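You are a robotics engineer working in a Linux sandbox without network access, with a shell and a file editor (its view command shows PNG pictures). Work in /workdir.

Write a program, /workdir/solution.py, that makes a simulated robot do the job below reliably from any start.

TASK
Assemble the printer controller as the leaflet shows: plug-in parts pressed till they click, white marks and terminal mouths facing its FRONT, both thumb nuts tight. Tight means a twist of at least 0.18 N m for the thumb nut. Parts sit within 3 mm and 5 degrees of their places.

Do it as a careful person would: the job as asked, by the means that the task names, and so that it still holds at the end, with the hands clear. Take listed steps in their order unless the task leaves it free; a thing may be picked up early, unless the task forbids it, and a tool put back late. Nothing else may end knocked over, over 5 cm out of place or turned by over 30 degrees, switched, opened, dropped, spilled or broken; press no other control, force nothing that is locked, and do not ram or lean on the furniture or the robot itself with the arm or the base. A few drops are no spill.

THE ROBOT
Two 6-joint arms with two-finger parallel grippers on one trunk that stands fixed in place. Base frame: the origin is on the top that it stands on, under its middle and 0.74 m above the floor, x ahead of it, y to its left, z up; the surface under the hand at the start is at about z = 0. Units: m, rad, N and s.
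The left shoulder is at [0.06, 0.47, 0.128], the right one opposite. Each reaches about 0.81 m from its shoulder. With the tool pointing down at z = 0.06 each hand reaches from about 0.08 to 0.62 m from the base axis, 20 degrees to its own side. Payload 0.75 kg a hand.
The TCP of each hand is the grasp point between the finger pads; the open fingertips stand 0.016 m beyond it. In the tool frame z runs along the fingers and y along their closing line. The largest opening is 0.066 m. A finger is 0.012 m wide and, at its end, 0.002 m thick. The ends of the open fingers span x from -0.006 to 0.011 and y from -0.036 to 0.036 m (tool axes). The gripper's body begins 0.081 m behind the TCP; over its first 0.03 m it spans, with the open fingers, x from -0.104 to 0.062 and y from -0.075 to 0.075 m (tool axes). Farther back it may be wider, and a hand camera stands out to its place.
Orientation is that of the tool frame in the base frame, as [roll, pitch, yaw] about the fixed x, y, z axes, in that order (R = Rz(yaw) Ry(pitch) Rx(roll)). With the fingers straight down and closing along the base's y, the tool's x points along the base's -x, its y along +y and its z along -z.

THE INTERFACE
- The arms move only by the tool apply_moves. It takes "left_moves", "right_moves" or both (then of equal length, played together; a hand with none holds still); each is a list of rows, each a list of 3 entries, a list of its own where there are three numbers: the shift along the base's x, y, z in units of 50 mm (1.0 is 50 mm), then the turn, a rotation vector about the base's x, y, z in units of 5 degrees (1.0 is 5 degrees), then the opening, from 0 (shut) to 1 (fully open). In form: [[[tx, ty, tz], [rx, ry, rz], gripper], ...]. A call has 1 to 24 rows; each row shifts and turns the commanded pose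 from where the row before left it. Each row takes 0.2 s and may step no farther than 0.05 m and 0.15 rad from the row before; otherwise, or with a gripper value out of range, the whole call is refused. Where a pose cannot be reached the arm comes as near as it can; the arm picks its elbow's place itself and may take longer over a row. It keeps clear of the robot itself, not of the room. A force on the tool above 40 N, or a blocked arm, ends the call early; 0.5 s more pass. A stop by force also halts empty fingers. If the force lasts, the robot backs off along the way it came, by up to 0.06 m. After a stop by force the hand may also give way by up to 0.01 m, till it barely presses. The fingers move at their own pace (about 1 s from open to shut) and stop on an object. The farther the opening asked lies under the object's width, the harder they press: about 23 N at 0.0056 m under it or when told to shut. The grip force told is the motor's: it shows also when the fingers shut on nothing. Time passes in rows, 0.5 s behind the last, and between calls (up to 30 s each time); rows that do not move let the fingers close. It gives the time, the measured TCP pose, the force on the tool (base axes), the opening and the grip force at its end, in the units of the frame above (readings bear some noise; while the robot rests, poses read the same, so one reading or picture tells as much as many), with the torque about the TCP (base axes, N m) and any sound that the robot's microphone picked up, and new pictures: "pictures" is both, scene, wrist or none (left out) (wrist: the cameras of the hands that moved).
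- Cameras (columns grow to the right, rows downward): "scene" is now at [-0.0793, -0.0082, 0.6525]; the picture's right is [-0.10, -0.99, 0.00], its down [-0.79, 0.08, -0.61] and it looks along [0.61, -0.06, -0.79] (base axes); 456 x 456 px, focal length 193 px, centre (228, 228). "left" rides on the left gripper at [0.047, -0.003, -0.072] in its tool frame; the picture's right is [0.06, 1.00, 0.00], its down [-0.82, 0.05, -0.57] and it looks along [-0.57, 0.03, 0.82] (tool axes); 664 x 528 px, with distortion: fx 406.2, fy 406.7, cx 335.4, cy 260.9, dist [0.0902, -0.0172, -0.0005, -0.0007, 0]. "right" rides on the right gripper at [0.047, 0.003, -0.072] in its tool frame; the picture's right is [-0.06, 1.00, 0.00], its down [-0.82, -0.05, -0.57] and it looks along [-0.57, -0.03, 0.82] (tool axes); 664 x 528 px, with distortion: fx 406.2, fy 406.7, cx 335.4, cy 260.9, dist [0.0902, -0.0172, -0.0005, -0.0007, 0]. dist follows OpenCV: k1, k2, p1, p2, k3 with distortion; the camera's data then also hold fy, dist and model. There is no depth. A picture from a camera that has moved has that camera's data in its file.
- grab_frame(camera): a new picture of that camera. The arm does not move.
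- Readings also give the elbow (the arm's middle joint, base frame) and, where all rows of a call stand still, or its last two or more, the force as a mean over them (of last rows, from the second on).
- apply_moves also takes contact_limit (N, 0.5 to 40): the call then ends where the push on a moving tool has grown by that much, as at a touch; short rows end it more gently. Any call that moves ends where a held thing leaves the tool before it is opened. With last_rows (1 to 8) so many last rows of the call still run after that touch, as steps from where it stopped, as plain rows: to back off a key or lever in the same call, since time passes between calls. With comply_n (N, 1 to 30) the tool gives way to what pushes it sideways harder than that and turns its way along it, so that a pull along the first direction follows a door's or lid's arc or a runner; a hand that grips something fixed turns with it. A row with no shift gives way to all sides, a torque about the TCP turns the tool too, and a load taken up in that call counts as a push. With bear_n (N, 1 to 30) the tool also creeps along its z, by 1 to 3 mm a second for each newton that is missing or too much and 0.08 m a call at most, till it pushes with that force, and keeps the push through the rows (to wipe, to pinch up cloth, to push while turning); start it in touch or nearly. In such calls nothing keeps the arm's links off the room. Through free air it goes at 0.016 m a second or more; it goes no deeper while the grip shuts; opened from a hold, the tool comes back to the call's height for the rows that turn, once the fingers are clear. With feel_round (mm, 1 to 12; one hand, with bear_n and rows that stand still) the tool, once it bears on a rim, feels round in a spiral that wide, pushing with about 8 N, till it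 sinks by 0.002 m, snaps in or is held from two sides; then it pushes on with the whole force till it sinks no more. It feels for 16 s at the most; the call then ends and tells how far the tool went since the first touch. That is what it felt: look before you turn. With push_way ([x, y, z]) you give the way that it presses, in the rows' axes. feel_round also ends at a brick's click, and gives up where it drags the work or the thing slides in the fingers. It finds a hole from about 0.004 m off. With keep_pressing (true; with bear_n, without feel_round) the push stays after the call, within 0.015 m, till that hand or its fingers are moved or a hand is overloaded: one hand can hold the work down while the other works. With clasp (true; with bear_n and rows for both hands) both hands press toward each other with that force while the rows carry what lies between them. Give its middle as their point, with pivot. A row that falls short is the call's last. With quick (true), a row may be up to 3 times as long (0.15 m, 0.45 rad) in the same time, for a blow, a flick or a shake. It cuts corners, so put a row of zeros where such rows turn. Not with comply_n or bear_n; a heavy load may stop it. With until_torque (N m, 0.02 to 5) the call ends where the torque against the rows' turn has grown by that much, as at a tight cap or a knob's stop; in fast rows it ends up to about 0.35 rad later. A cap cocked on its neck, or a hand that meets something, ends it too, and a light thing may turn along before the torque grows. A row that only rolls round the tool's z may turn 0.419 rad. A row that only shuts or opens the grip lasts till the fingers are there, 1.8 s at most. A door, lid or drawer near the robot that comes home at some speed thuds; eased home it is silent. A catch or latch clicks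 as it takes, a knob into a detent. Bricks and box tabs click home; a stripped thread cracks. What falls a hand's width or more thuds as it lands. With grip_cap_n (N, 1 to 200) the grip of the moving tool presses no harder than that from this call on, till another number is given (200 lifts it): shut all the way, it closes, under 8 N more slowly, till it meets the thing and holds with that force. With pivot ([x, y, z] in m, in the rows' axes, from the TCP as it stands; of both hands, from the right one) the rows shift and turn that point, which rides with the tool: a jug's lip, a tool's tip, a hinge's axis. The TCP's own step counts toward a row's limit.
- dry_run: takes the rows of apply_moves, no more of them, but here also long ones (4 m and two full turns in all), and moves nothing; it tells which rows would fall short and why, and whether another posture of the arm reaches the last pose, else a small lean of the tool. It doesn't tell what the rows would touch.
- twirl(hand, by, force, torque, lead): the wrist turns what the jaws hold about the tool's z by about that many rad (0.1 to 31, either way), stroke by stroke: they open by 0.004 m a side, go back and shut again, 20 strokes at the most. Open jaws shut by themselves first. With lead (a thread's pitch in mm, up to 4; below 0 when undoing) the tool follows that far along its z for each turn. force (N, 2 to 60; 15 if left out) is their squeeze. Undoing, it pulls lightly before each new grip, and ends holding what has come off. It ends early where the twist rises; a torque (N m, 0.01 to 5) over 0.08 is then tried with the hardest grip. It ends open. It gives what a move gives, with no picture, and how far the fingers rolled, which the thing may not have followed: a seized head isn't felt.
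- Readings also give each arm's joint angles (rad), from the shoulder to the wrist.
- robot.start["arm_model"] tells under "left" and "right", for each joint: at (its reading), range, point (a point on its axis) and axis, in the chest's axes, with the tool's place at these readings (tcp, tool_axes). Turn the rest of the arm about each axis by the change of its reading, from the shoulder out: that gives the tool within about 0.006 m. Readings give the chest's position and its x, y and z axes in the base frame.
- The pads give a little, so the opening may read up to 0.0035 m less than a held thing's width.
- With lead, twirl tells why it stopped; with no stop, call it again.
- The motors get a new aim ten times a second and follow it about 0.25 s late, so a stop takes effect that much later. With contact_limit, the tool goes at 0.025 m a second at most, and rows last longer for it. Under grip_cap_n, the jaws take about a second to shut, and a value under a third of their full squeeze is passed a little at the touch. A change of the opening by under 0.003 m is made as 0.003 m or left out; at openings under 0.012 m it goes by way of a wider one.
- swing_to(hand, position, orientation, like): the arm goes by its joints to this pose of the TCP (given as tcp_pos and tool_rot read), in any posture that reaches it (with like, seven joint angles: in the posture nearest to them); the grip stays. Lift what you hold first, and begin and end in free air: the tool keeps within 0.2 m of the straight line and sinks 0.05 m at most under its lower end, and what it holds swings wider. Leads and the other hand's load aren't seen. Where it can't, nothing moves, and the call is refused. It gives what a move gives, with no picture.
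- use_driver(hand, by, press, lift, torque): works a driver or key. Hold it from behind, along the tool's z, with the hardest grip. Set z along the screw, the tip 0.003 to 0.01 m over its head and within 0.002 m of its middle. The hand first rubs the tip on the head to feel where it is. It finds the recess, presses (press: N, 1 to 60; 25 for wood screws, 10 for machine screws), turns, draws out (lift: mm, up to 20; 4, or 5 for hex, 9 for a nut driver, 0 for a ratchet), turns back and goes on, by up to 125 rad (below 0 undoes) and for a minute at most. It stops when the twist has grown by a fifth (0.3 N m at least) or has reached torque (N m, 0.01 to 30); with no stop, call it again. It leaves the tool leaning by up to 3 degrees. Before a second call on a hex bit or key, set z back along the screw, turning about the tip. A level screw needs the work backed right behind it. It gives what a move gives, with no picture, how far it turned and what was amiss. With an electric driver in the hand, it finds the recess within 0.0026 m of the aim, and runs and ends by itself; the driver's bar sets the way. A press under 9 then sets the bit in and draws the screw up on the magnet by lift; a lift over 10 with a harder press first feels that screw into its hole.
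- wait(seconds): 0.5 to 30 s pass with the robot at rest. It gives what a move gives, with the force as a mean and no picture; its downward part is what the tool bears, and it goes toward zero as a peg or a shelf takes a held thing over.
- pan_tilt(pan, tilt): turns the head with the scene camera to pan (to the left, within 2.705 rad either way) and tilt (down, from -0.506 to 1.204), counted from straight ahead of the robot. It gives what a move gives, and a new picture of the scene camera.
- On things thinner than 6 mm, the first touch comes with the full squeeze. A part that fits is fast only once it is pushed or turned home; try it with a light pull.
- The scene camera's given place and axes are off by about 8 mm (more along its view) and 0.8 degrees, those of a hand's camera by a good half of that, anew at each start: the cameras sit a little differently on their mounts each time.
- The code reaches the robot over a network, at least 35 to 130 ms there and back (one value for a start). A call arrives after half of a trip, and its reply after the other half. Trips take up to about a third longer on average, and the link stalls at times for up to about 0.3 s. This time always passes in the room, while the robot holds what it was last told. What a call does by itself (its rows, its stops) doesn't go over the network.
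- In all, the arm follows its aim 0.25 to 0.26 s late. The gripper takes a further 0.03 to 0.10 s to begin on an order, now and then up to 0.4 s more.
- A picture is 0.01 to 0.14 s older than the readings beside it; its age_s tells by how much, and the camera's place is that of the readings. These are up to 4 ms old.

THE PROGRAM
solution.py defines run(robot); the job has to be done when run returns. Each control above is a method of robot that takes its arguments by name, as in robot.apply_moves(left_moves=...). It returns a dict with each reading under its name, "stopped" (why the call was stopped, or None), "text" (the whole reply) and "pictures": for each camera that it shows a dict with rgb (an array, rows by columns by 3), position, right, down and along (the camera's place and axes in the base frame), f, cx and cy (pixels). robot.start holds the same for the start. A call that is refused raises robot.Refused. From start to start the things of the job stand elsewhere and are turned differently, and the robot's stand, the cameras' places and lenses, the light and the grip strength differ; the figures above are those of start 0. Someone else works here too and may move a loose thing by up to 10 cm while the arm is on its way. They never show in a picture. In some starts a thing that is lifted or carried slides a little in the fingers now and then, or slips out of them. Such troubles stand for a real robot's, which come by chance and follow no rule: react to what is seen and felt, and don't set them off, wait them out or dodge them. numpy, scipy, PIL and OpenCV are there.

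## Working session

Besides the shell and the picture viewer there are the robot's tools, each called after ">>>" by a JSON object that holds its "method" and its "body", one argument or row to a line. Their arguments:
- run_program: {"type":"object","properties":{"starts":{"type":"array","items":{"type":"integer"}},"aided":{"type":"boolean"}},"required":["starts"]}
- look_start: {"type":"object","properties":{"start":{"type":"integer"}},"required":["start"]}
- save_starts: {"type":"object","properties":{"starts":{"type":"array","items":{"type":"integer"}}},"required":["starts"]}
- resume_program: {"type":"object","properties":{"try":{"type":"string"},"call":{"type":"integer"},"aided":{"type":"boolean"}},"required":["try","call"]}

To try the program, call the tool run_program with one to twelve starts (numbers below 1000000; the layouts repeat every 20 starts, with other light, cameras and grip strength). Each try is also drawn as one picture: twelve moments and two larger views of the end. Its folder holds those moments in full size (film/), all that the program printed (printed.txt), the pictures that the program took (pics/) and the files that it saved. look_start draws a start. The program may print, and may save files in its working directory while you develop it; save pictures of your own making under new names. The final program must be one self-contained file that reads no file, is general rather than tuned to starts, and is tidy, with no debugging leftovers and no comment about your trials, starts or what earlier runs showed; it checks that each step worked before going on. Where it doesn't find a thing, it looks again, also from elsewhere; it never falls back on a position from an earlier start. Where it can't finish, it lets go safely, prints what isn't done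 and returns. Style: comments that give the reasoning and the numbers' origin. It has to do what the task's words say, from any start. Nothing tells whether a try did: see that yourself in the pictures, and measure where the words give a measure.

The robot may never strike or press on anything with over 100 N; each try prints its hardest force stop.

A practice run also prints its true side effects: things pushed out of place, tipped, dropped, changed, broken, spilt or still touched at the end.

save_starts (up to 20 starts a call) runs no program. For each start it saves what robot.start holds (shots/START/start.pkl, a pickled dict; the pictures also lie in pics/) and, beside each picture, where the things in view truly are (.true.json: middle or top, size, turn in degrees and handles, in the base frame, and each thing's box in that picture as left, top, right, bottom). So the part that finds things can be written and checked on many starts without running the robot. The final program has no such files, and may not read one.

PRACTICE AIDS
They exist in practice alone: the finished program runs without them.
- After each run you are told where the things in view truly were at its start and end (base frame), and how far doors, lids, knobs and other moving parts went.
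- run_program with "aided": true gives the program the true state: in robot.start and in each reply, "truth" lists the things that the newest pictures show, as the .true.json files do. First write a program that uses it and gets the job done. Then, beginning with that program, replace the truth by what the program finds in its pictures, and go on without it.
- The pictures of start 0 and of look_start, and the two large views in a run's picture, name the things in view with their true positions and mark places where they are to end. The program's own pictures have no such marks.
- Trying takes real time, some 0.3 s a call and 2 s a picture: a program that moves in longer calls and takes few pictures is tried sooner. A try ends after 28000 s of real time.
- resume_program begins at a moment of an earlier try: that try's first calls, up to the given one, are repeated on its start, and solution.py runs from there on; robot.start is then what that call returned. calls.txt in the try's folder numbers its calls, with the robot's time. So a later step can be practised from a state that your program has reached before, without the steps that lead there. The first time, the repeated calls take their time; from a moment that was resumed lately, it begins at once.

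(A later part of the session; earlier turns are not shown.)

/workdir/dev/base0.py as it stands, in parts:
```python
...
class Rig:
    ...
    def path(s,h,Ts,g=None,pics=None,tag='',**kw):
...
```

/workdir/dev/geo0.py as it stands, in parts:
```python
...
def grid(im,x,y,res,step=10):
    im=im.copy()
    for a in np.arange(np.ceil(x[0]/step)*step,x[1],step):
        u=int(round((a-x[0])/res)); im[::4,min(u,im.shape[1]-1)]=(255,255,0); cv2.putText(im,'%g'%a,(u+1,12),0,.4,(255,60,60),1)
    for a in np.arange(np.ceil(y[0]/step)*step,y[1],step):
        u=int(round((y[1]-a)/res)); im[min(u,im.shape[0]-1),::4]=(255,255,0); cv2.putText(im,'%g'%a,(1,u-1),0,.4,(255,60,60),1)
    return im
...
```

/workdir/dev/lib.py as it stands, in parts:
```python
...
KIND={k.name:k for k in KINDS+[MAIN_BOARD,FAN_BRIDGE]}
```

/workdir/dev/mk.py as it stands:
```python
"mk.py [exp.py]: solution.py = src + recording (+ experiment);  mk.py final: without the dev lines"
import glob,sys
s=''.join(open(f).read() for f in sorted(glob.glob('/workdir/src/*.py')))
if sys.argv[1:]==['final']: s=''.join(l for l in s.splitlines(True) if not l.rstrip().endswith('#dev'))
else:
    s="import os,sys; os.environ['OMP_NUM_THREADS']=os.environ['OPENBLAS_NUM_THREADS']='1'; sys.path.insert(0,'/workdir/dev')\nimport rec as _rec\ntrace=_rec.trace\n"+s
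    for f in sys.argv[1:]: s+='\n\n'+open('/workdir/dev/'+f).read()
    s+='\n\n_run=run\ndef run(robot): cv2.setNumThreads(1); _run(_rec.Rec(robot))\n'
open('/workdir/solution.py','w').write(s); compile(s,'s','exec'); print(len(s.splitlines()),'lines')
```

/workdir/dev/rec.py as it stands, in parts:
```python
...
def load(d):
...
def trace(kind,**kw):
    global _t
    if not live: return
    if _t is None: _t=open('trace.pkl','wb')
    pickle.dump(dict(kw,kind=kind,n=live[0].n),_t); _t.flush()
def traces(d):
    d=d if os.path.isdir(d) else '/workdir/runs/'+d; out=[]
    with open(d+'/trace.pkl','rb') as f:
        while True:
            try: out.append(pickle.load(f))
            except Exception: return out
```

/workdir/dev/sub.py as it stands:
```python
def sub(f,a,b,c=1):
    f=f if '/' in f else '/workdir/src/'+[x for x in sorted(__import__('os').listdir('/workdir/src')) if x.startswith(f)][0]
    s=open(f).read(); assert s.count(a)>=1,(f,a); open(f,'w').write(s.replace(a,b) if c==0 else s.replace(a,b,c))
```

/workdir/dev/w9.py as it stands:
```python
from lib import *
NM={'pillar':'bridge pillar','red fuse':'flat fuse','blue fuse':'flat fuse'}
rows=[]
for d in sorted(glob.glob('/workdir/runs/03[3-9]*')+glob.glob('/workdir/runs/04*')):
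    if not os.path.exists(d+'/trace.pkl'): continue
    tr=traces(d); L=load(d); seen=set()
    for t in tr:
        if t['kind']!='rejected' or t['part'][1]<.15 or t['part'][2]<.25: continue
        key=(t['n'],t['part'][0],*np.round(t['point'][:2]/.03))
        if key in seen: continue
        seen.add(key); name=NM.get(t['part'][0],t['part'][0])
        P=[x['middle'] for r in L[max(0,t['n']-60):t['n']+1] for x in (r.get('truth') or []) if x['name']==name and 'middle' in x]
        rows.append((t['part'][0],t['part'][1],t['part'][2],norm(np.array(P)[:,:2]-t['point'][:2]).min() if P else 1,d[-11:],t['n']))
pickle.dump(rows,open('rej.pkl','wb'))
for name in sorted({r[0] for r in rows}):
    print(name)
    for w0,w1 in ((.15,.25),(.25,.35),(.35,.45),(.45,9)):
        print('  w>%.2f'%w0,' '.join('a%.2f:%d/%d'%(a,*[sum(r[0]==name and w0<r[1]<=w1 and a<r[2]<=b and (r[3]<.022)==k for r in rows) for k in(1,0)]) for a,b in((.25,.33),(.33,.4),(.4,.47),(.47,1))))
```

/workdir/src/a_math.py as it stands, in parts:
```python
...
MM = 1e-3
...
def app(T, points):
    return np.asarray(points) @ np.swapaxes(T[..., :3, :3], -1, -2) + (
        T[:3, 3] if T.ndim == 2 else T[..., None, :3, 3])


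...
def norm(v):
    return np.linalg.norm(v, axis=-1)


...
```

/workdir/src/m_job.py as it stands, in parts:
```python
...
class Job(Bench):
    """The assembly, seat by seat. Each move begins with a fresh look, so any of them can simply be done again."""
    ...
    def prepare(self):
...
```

```bash
cd /workdir/dev; sed -i "s/x\['middle'\]/x['centre']/; s/'middle' in x/'centre' in x/" w9.py; python w9.py; python - <<'E'
import pickle
for r in pickle.load(open('rej.pkl','rb')):
    if r[3]>=.022 and r[1]>.35 and r[2]>.38: print(r[0],'%.2f %.2f %.3f'%r[1:4],*r[4:])
E
```

```text
blue fuse
  w>0.15 a0.25:0/0 a0.33:2/0 a0.40:0/0 a0.47:2/0
  w>0.25 a0.25:0/1 a0.33:1/1 a0.40:1/0 a0.47:0/0
  w>0.35 a0.25:0/0 a0.33:0/0 a0.40:0/3 a0.47:0/1
  w>0.45 a0.25:0/0 a0.33:0/1 a0.40:0/2 a0.47:0/0
motor driver
  w>0.15 a0.25:0/0 a0.33:0/0 a0.40:1/0 a0.47:8/0
  w>0.25 a0.25:0/0 a0.33:0/0 a0.40:0/0 a0.47:0/0
  w>0.35 a0.25:0/0 a0.33:0/0 a0.40:0/0 a0.47:0/0
  w>0.45 a0.25:0/0 a0.33:0/0 a0.40:0/0 a0.47:0/0
network module
  w>0.15 a0.25:0/0 a0.33:0/0 a0.40:1/0 a0.47:0/0
  w>0.25 a0.25:0/0 a0.33:0/0 a0.40:0/0 a0.47:0/0
  w>0.35 a0.25:0/0 a0.33:0/0 a0.40:0/0 a0.47:0/0
  w>0.45 a0.25:0/0 a0.33:0/0 a0.40:0/0 a0.47:0/0
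pillar
  w>0.15 a0.25:0/11 a0.33:0/4 a0.40:0/1 a0.47:0/0
  w>0.25 a0.25:0/5 a0.33:0/1 a0.40:0/0 a0.47:0/0
  w>0.35 a0.25:1/9 a0.33:0/4 a0.40:0/0 a0.47:0/0
  w>0.45 a0.25:4/21 a0.33:1/25 a0.40:7/4 a0.47:2/0
red fuse
  w>0.15 a0.25:0/0 a0.33:0/0 a0.40:0/0 a0.47:1/0
  w>0.25 a0.25:0/0 a0.33:0/1 a0.40:0/0 a0.47:0/0
  w>0.35 a0.25:0/0 a0.33:0/0 a0.40:1/0 a0.47:0/0
  w>0.45 a0.25:0/0 a0.33:0/0 a0.40:0/0 a0.47:0/0
terminal block
  w>0.15 a0.25:1/24 a0.33:1/8 a0.40:0/1 a0.47:0/1
  w>0.25 a0.25:0/27 a0.33:2/5 a0.40:0/0 a0.47:0/0
  w>0.35 a0.25:0/39 a0.33:3/20 a0.40:0/3 a0.47:0/0
  w>0.45 a0.25:8/34 a0.33:6/17 a0.40:5/4 a0.47:1/0
thumb nut
  w>0.15 a0.25:2/3 a0.33:1/0 a0.40:0/0 a0.47:2/1
  w>0.25 a0.25:1/0 a0.33:0/0 a0.40:0/0 a0.47:0/0
  w>0.35 a0.25:1/4 a0.33:0/0 a0.40:0/2 a0.47:0/0
  w>0.45 a0.25:0/3 a0.33:0/0 a0.40:0/2 a0.47:0/1
pillar 0.83 0.42 0.484 034_start43 100
terminal block 0.40 0.43 0.372 034_start47 102
pillar 0.63 0.39 0.186 034_start47 1162
pillar 0.62 0.38 0.176 034_start47 1162
terminal block 0.58 0.38 0.351 034_start52 97
terminal block 0.36 0.39 0.331 034_start59 105
pillar 0.54 0.40 0.286 037_start21 104
terminal block 0.73 0.39 0.329 037_start22 95
terminal block 0.58 0.41 0.155 037_start22 367
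terminal block 0.37 0.40 0.146 037_start22 367
terminal block 0.60 0.41 0.411 037_start25 100
terminal block 0.60 0.41 0.401 037_start25 100
pillar 0.70 0.40 0.083 037_start26 102
terminal block 0.50 0.40 0.369 037_start38 101
blue fuse 0.53 0.47 0.084 037_start38 101
blue fuse 0.58 0.47 0.095 037_start38 101
pillar 0.54 0.40 0.115 037_start38 350
pillar 0.50 0.39 0.086 037_start38 350
terminal block 0.66 0.40 0.312 037_start43 100
thumb nut 0.61 0.48 0.226 037_start43 995
terminal block 0.44 0.38 0.365 037_start52 103
terminal block 0.38 0.46 0.308 038_start44 103
thumb nut 0.59 0.45 1.000 038_start55 1352
thumb nut 0.61 0.46 1.000 038_start55 1352
thumb nut 0.37 0.41 1.000 038_start55 1461
thumb nut 0.38 0.40 1.000 038_start55 1461
pillar 0.69 0.39 0.446 038_start55 1461
pillar 0.79 0.45 0.267 038_start55 1668
pillar 0.63 0.39 0.529 038_start67 107
blue fuse 0.39 0.41 0.213 41_start116 106
blue fuse 0.39 0.47 0.209 41_start116 106
blue fuse 0.38 0.41 0.207 41_start116 361
blue fuse 0.38 0.40 0.202 41_start116 492
pillar 0.70 0.40 0.349 41_start116 492
pillar 0.69 0.44 0.320 41_start116 492
pillar 0.40 0.40 0.027 41_start116 538
terminal block 0.40 0.38 0.369 41_start160 104
terminal block 0.40 0.40 0.380 41_start160 104
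```

```bash
cd /workdir/dev; cat > w10.py <<'E'
from lib import *
NM={'pillar':'bridge pillar','red fuse':'flat fuse','blue fuse':'flat fuse'}; tot=0
for d in sorted(glob.glob('/workdir/runs/03[0-9]*')+glob.glob('/workdir/runs/04*')):
    if not os.path.exists(d+'/trace.pkl'): continue
    st=[t for t in traces(d) if t['kind']=='stock']; L=None
    for a,b in zip(st,st[1:]):
        if a['shots']==3 and b['shots']==6 and b['n']-a['n']<12:
            tot+=1
            for p in a['parts']:
                m=app(p[1],KIND[p[0]].middle)
                if not any(q[0]==p[0] and norm(app(q[1],KIND[p[0]].middle)-m)<.02 for q in b['parts']):
                    L=L or load(d); P=[x['centre'] for r in L[a['n']-8:b['n']+1] for x in (r.get('truth') or []) if x['name']==NM.get(p[0],p[0])]
                    print(d[-11:],a['n'],p[0],'w%.2f a%.2f l%.1f'%p[2:5],'off %.0f mm'%(norm(np.array(P)-m).min()/MM if P else 999))
print(tot)
E
python w10.py
```

```text
038_start55 1345 thumb nut w0.55 a0.49 l0.7 off 999 mm
41_start116 428 pillar w0.62 a0.48 l1.0 off 9 mm
41_start116 544 pillar w0.65 a0.54 l1.0 off 6 mm
24
```

```bash
cd /workdir/dev; cat > e.py <<'E'
from sub import sub
sub('k_bench','''        points, shots = grid(*[np.arange(-.04, .04, .003)] * 2, [0]), []
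''','''        points, shots, part = grid(*[np.arange(-.04, .04, .003)] * 2, [0]), [], None
''')
sub('k_bench','''            part = min(near, key=lambda part: norm(part.middle - point), default=None)
''','''            if part and not near:       # the more pictures, the more the arm's remaining errors spoil their agreement
                self.parts.append(part)
            part = min(near, key=lambda part: norm(part.middle - point), default=part)
''')
sub('m_job','NUT_REACH = .54     # from','NUT_REACH = .555    # from')
sub('m_job','''The turning makes the chassis creep. Before it leaves the arm's reach, draw it nearer by the nut; returns the new axis.''','''The chassis creeps while a nut is turned. Lest it leave the arm's reach, draw it nearer; returns the nut's axis.''')
E
python e.py; cat > x9.py <<'E'
def run(robot):
    Job(robot).prepare()
E
python mk.py ck.py x9.py
```

```text
2762 lines
```

>>> {"method": "run_program", "body": {
  "starts": [116,45,52,201,207],
  "aided": true
}}

```text
start 116: the program ran to its end; ended at 265 s after 107 calls; force stops 0; side effects: none; picture: runs/042_start116/film.png
truly, at the start (base frame, m): controller chassis middle [0.345, 0.0, 0.042], turned -90.0 degrees; main board middle [0.278, 0.25, 0.031], turned -90.0 degrees; bridge pillar middle [0.507, -0.009, 0.013], turned -49.0 degrees; fan bridge middle [0.425, 0.25, 0.027], turned -90.0 degrees; motor driver middle [0.467, 0.042, 0.02], turned 74.0 degrees; motor driver middle [0.337, -0.181, 0.02], turned 20.0 degrees; motor driver middle [0.316, -0.275, 0.02], turned 111.0 degrees; motor driver middle [0.505, -0.28, 0.013], turned -74.0 degrees; motor driver middle [0.37, -0.339, 0.022], turned -90.0 degrees; network module middle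 [0.477, -0.159, 0.018], turned 52.0 degrees; flat fuse middle [0.32, -0.381, 0.003], turned -161.0 degrees; terminal block middle [0.199, -0.194, 0.016], turned -179.0 degrees; terminal block middle [0.247, -0.389, 0.007], turned 161.0 degrees; terminal block middle [0.239, -0.339, 0.016], turned 138.0 degrees; terminal block middle [0.178, -0.325, 0.011], turned -147.0 degrees; thumb nut middle [0.44, -0.265, 0.017], turned -90.0 degrees
truly, at the end (base frame, m): controller chassis middle [0.345, 0.0, 0.042], turned -90.0 degrees; main board middle [0.278, 0.25, 0.031], turned -90.0 degrees; fan bridge middle [0.425, 0.25, 0.027], turned -90.0 degrees; motor driver middle [0.337, -0.181, 0.02], turned 20.0 degrees; motor driver middle [0.316, -0.275, 0.02], turned 111.0 degrees; motor driver middle [0.505, -0.28, 0.013], turned -74.0 degrees; motor driver middle [0.37, -0.339, 0.022], turned -90.0 degrees; network module middle [0.477, -0.159, 0.018], turned 52.0 degrees; terminal block middle [0.199, -0.194, 0.016], turned -179.0 degrees; terminal block middle [0.247, -0.389, 0.007], turned 161.0 degrees; terminal block middle [0.239, -0.339, 0.016], turned 138.0 degrees; terminal block middle [0.178, -0.325, 0.011], turned -147.0 degrees; thumb nut middle [0.44, -0.265, 0.017], turned -90.0 degrees; thumb nut middle [0.441, -0.384, 0.013], turned -3.0 degrees; controller leaflet middle [0.618, -0.01, 0.133], turned -92.0 degrees; controller kit board middle [0.34, 0.0, 0.01], turned -90.0 degrees

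start 45: the program ran to its end; ended at 263 s after 100 calls; force stops 0; side effects: none; picture: runs/042_start45/film.png
truly, at the start (base frame, m): controller chassis middle [0.345, 0.0, 0.042], turned -90.0 degrees; main board middle [0.278, 0.25, 0.031], turned -90.0 degrees; bridge pillar middle [0.453, -0.003, 0.026], turned 97.0 degrees; fan bridge middle [0.425, 0.25, 0.027], turned -90.0 degrees; motor driver middle [0.448, -0.043, 0.02], turned 121.0 degrees; motor driver middle [0.311, -0.199, 0.021], turned 57.0 degrees; motor driver middle [0.297, -0.399, 0.01], turned 16.0 degrees; motor driver middle [0.413, -0.369, 0.02], turned 141.0 degrees; motor driver middle [0.353, -0.364, 0.02], turned -105.0 degrees; network module middle [0.327, -0.156, 0.019], turned 83.0 degrees; flat fuse middle [0.505, -0.29, 0.003], turned 65.0 degrees; flat fuse middle [0.328, -0.266, 0.012], turned 99.0 degrees; terminal block middle [0.068, -0.138, 0.007], turned 143.0 degrees; terminal block middle [0.096, -0.299, 0.007], turned -128.0 degrees; terminal block middle [0.197, -0.287, 0.016], turned -89.0 degrees; terminal block middle [0.2, -0.358, 0.016], turned 31.0 degrees
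truly, at the end (base frame, m): controller chassis middle [0.345, 0.0, 0.042], turned -90.0 degrees; main board middle [0.278, 0.25, 0.031], turned -90.0 degrees; fan bridge middle [0.425, 0.25, 0.027], turned -90.0 degrees; motor driver middle [0.297, -0.399, 0.01], turned 16.0 degrees; motor driver middle [0.353, -0.364, 0.02], turned -105.0 degrees; network module middle [0.327, -0.156, 0.019], turned 83.0 degrees; terminal block middle [0.068, -0.138, 0.007], turned 143.0 degrees; terminal block middle [0.096, -0.299, 0.007], turned -128.0 degrees; terminal block middle [0.197, -0.287, 0.016], turned -89.0 degrees; controller kit board middle [0.34, 0.0, 0.01], turned -90.0 degrees; controller leaflet middle [0.619, -0.017, 0.133], turned -89.0 degrees

start 52: the program ran to its end; ended at 265 s after 101 calls; force stops 0; side effects: none; picture: runs/042_start52/film.png
truly, at the start (base frame, m): controller chassis middle [0.295, 0.0, 0.042], turned -90.0 degrees; main board middle [0.228, 0.25, 0.031], turned -90.0 degrees; bridge pillar middle [0.428, -0.168, 0.026], turned -72.0 degrees; bridge pillar middle [0.321, -0.136, 0.026], turned 137.0 degrees; fan bridge middle [0.375, 0.25, 0.027], turned -90.0 degrees; motor driver middle [0.423, -0.118, 0.02], turned -157.0 degrees; motor driver middle [0.396, -0.044, 0.02], turned -98.0 degrees; motor driver middle [0.433, -0.33, 0.02], turned -19.0 degrees; motor driver middle [0.239, -0.147, 0.02], turned 163.0 degrees; motor driver middle [0.416, -0.385, 0.011], turned -19.0 degrees; network module middle [0.412, -0.006, 0.018], turned 99.0 degrees; flat fuse middle [0.29, -0.324, 0.012], turned -23.0 degrees; flat fuse middle [0.338, -0.368, 0.012], turned -105.0 degrees; terminal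 block middle [0.069, -0.124, 0.007], turned 9.0 degrees; terminal block middle [0.151, -0.384, 0.007], turned 131.0 degrees; terminal block middle [-0.013, -0.291, 0.007], turned -116.0 degrees
truly, at the end (base frame, m): controller chassis middle [0.295, 0.0, 0.042], turned -90.0 degrees; main board middle [0.228, 0.25, 0.031], turned -90.0 degrees; bridge pillar middle [0.428, -0.168, 0.026], turned -72.0 degrees; bridge pillar middle [0.321, -0.136, 0.026], turned 137.0 degrees; fan bridge middle [0.375, 0.25, 0.027], turned -90.0 degrees; motor driver middle [0.423, -0.118, 0.02], turned -157.0 degrees; motor driver middle [0.396, -0.044, 0.02], turned -98.0 degrees; motor driver middle [0.433, -0.33, 0.02], turned -19.0 degrees; motor driver middle [0.239, -0.147, 0.02], turned 163.0 degrees; motor driver middle [0.416, -0.385, 0.011], turned -19.0 degrees; network module middle [0.412, -0.006, 0.018], turned 99.0 degrees; flat fuse middle [0.29, -0.324, 0.012], turned -23.0 degrees; terminal block middle [0.069, -0.124, 0.007], turned 9.0 degrees; terminal block middle [0.151, -0.384, 0.007], turned 131.0 degrees; terminal block middle [-0.013, -0.291, 0.007], turned -116.0 degrees; terminal block middle [0.149, -0.324, 0.016], turned 5.0 degrees

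start 201: the program ran to its end; ended at 256 s after 103 calls; force stops 0; side effects: none; picture: runs/042_start201/film.png
truly, at the start (base frame, m): controller chassis middle [0.345, 0.0, 0.042], turned -90.0 degrees; main board middle [0.278, 0.25, 0.031], turned -90.0 degrees; bridge pillar middle [0.341, -0.208, 0.026], turned -90.0 degrees; fan bridge middle [0.425, 0.25, 0.027], turned -90.0 degrees; motor driver middle [0.406, -0.158, 0.02], turned 87.0 degrees; motor driver middle [0.398, -0.308, 0.02], turned -24.0 degrees; motor driver middle [0.347, -0.322, 0.02], turned 149.0 degrees; motor driver middle [0.513, -0.291, 0.013], turned 118.0 degrees; network module middle [0.305, -0.175, 0.021], turned -90.0 degrees; flat fuse middle [0.471, -0.227, 0.012], turned -94.0 degrees; terminal block middle [0.211, -0.301, 0.016], turned 21.0 degrees; terminal block middle [0.05, -0.299, 0.007], turned 94.0 degrees; terminal block middle [0.237, -0.355, 0.016], turned -111.0 degrees; thumb nut middle [0.421, -0.261, 0.017], turned 180.0 degrees; thumb nut middle [0.44, -0.325, 0.017], turned -90.0 degrees; controller kit board middle [0.34, 0.0, 0.01], turned -90.0 degrees
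truly, at the end (base frame, m): controller chassis middle [0.345, 0.0, 0.042], turned -90.0 degrees; main board middle [0.278, 0.25, 0.031], turned -90.0 degrees; fan bridge middle [0.425, 0.25, 0.027], turned -90.0 degrees; motor driver middle [0.398, -0.308, 0.02], turned -24.0 degrees; motor driver middle [0.347, -0.322, 0.02], turned 149.0 degrees; network module middle [0.305, -0.175, 0.021], turned -90.0 degrees; terminal block middle [0.24, -0.137, 0.016], turned -111.0 degrees; terminal block middle [0.211, -0.301, 0.016], turned 21.0 degrees; terminal block middle [0.05, -0.299, 0.007], turned 94.0 degrees; terminal block middle [0.237, -0.355, 0.016], turned -111.0 degrees; thumb nut middle [0.421, -0.261, 0.017], turned 180.0 degrees; thumb nut middle [0.44, -0.325, 0.017], turned -90.0 degrees; controller kit board middle [0.34, 0.0, 0.01], turned -90.0 degrees

start 207: the program ran to its end; ended at 276 s after 105 calls; force stops 0; side effects: none; picture: runs/042_start207/film.png
truly, at the start (base frame, m): controller chassis middle [0.345, 0.0, 0.042], turned -90.0 degrees; main board middle [0.278, 0.25, 0.031], turned -90.0 degrees; bridge pillar middle [0.399, -0.148, 0.026], turned 24.0 degrees; bridge pillar middle [0.458, 0.034, 0.026], turned -7.0 degrees; fan bridge middle [0.425, 0.25, 0.027], turned -90.0 degrees; motor driver middle [0.445, -0.218, 0.022], turned 126.0 degrees; motor driver middle [0.37, -0.247, 0.022], turned -90.0 degrees; motor driver middle [0.39, -0.363, 0.02], turned -156.0 degrees; motor driver middle [0.522, -0.309, 0.01], turned 100.0 degrees; network module middle [0.463, -0.058, 0.018], turned 110.0 degrees; flat fuse middle [0.398, -0.313, 0.012], turned -31.0 degrees; flat fuse middle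 [0.315, -0.272, 0.012], turned 71.0 degrees; terminal block middle [0.15, -0.164, 0.007], turned 110.0 degrees; terminal block middle [0.08, -0.252, 0.007], turned 20.0 degrees; terminal block middle [0.072, -0.299, 0.007], turned 77.0 degrees; terminal block middle [0.251, -0.289, 0.016], turned 13.0 degrees
truly, at the end (base frame, m): controller chassis middle [0.345, 0.0, 0.042], turned -90.0 degrees; main board middle [0.278, 0.25, 0.031], turned -90.0 degrees; fan bridge middle [0.425, 0.25, 0.027], turned -90.0 degrees; network module middle [0.463, -0.058, 0.018], turned 110.0 degrees; terminal block middle [0.15, -0.164, 0.007], turned 110.0 degrees; terminal block middle [0.08, -0.252, 0.007], turned 20.0 degrees; terminal block middle [0.072, -0.299, 0.007], turned 77.0 degrees; thumb nut middle [0.435, -0.364, 0.017], turned -94.0 degrees; controller kit board middle [0.34, 0.0, 0.01], turned -90.0 degrees
```

```bash
cd /workdir/dev; python mk.py final; python lint.py | grep -v "unused local"; wc /workdir/solution.py; ls /workdir; ls /workdir/runs 2>/dev/null | tail -20; free -g; nproc
```

```text
2667 lines
  2667  18221 138635 /workdir/solution.py
dev
pics
runs
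shots
solution.py
src
src_038
src_039
start0
039_start113
039_start115
039_start116
039_start118
040_start100
040_start108
040_start116
041_start100
041_start108
041_start116
041_start120
041_start128
041_start140
041_start160
041_start180
042_start116
042_start201
042_start207
042_start45
042_start52
               total        used        free      shared  buff/cache   available
Mem:               3           0           3           0           0           3
Swap:              0           0           0
2
```

```bash
cd /workdir; wc -l src/*.py; diff <(cat src_039/*.py) <(cat src/*.py) | head -300
```

```text
   142 src/a_math.py
   128 src/b_solid.py
    87 src/c_models.py
   239 src/d_view.py
    69 src/e_overview.py
   148 src/f_calibration.py
    84 src/g_room.py
   298 src/h_arm.py
   351 src/i_parts.py
   239 src/j_grasps.py
   252 src/k_bench.py
   668 src/m_job.py
  2705 total
760c760,761
<     They stay put and are dark, so the brightest of several pictures outlines them best.
---
>     They stay put and are dark, so the brightest of several pictures outlines them best. Since
>     that also lights them up, what counts as dark is taken from their own colour.
764,768c765,775
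<     solid, steps = Solid(fingers(view.width / MM), .3), np.arange(-15, 16) * MM
<     tool = view.T @ inv(view.arm.mount)
<     change = best_changes(view, [(solid, tool)], pose(p=grid(steps, steps, steps[::2])))[0]
<     fit = Fit(solid, [view], view.T @ change @ inv(view.T) @ tool, (8, 5, 3, 2), (.004, .006), app(tool, .01 * Z))
<     return [Sighting("fingers", view, fit)] if fit.agreed > .5 else []
---
>     solid, steps = Solid(fingers(view.width / MM), .3), np.arange(-18, 19) * MM
>     tool, fits = view.T @ inv(view.arm.mount), []
>     own = np.percentile(view.rgb[view.cover(solid.pieces[::4], inv(view.arm.mount), 0) & view.lit > 0], 30, 0)
>     for darkness in (.3, .38, .46):
>         view.white = np.float32(own / darkness)
>         fits += [Fit(solid, [view], view.T @ change @ inv(view.T) @ tool, (12, 8, 5, 3, 2), (.004, .006), app(tool, .01 * Z))
>                  for change in best_changes(view, [(solid, tool)], pose(p=grid(steps, steps, steps[::2])), 3)]
>     fit = max(fits, key=lambda fit: fit.merit)
>     if fit.agreed < .68:        # one finger alone makes 0.55
>         raise Trouble(f"the {view.arm.side} fingers cannot be made out")
>     return Sighting("fingers", view, fit)
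1837c1844
<         q, _ = arm.viewpoints(room, np.repeat(targets, 400, 0), .25, 32)
---
>         q, _ = arm.viewpoints(room, np.repeat(targets, 400, 0), .25, 32, self.setbacks)
1857a1865
>             arm.set_errors(np.zeros(18))
1864c1872
<             sightings += sight_fingers([shot.refresh() for shot in own])
---
>             sightings.append(sight_fingers([shot.refresh() for shot in own]))
1877,1878c1885,1888
<         sightings = known + [s for shot in shots for s in sight_landmarks(shot.refresh(), self.places, votes, False)]
<         misses = norm(adjust(arms, self.places, rough, sightings))
---
>         for _ in range(3):
>             sightings = known + [s for shot in shots for s in sight_landmarks(shot.refresh(), self.places, votes, False)]
>             adjust(arms, self.places, rough, sightings)
>         misses = norm(adjust(arms, self.places, rough, sightings))  #dev
1880c1890,1894
<         trace("calibrated", arms={a.side: (a.given_mount, a.errors, a.white) for a in arms}, places=dict(self.places), leaflet=self.leaflet, misses=misses, votes=votes, names=[(s.arm.side, s.name) for s in sightings])  #dev
---
>         trace("calibrated", arms={a.side: (a.given_mount, a.errors, a.white) for a in arms}, places=dict(self.places), leaflet=self.leaflet, misses=misses, votes=votes, names=[(s.arm.side, s.name) for s in sightings], nq=[len({id(s.q) for s in sightings if s.arm is arm}) for arm in arms])  #dev
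>         for arm in arms:
>             # Errors of their usual sizes come to about 4 in all. A false solution needs far larger ones, or fits few pictures.
>             if norm(arm.errors / arm.SPREAD) * self.strict > 6.5 or len({id(s.q) for s in sightings if s.arm is arm}) < 5:
>                 raise Trouble(f"the {arm.side} arm's pictures do not agree with its readings")
1963c1977
<         points, shots = grid(*[np.arange(-.04, .04, .003)] * 2, [0]), []
---
>         points, shots, part = grid(*[np.arange(-.04, .04, .003)] * 2, [0]), [], None
1968c1982,1984
<             part = min(near, key=lambda part: norm(part.middle - point), default=None)
---
>             if part and not near:       # the more pictures, the more the arm's remaining errors spoil their agreement
>                 self.parts.append(part)
>             part = min(near, key=lambda part: norm(part.middle - point), default=part)
2046a2063
> NUT_REACH = .555    # from the shoulder's axis; the upright hand gets to 0.565 m at the studs' height
2394a2412,2424
>     def keep_in_reach(self, axis):
>         """The chassis creeps while a nut is turned. Lest it leave the arm's reach, draw it nearer; returns the nut's axis."""
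>         arm = self.move.arm
>         out, before, slack = (axis - SHOULDER[arm.side]) * [1, 1, 0], arm.tool, arm.slack
>         if norm(out) < NUT_REACH:
>             return axis
>         # The arm gives by about 15 mm before the chassis slides.
>         arm.send(arm.line_to(shifted(before, (NUT_REACH - norm(out) - .02) * unit(out)), .003) + slack, 1)
>         self.note("drawn")  #dev
>         arm.send([arm.q + slack], 1)
>         self.note("eased")  #dev
>         return axis + (arm.tool - before)[:3, 3] * [1, 1, 0]
> 
2402a2433
>             axis = self.keep_in_reach(axis)
```

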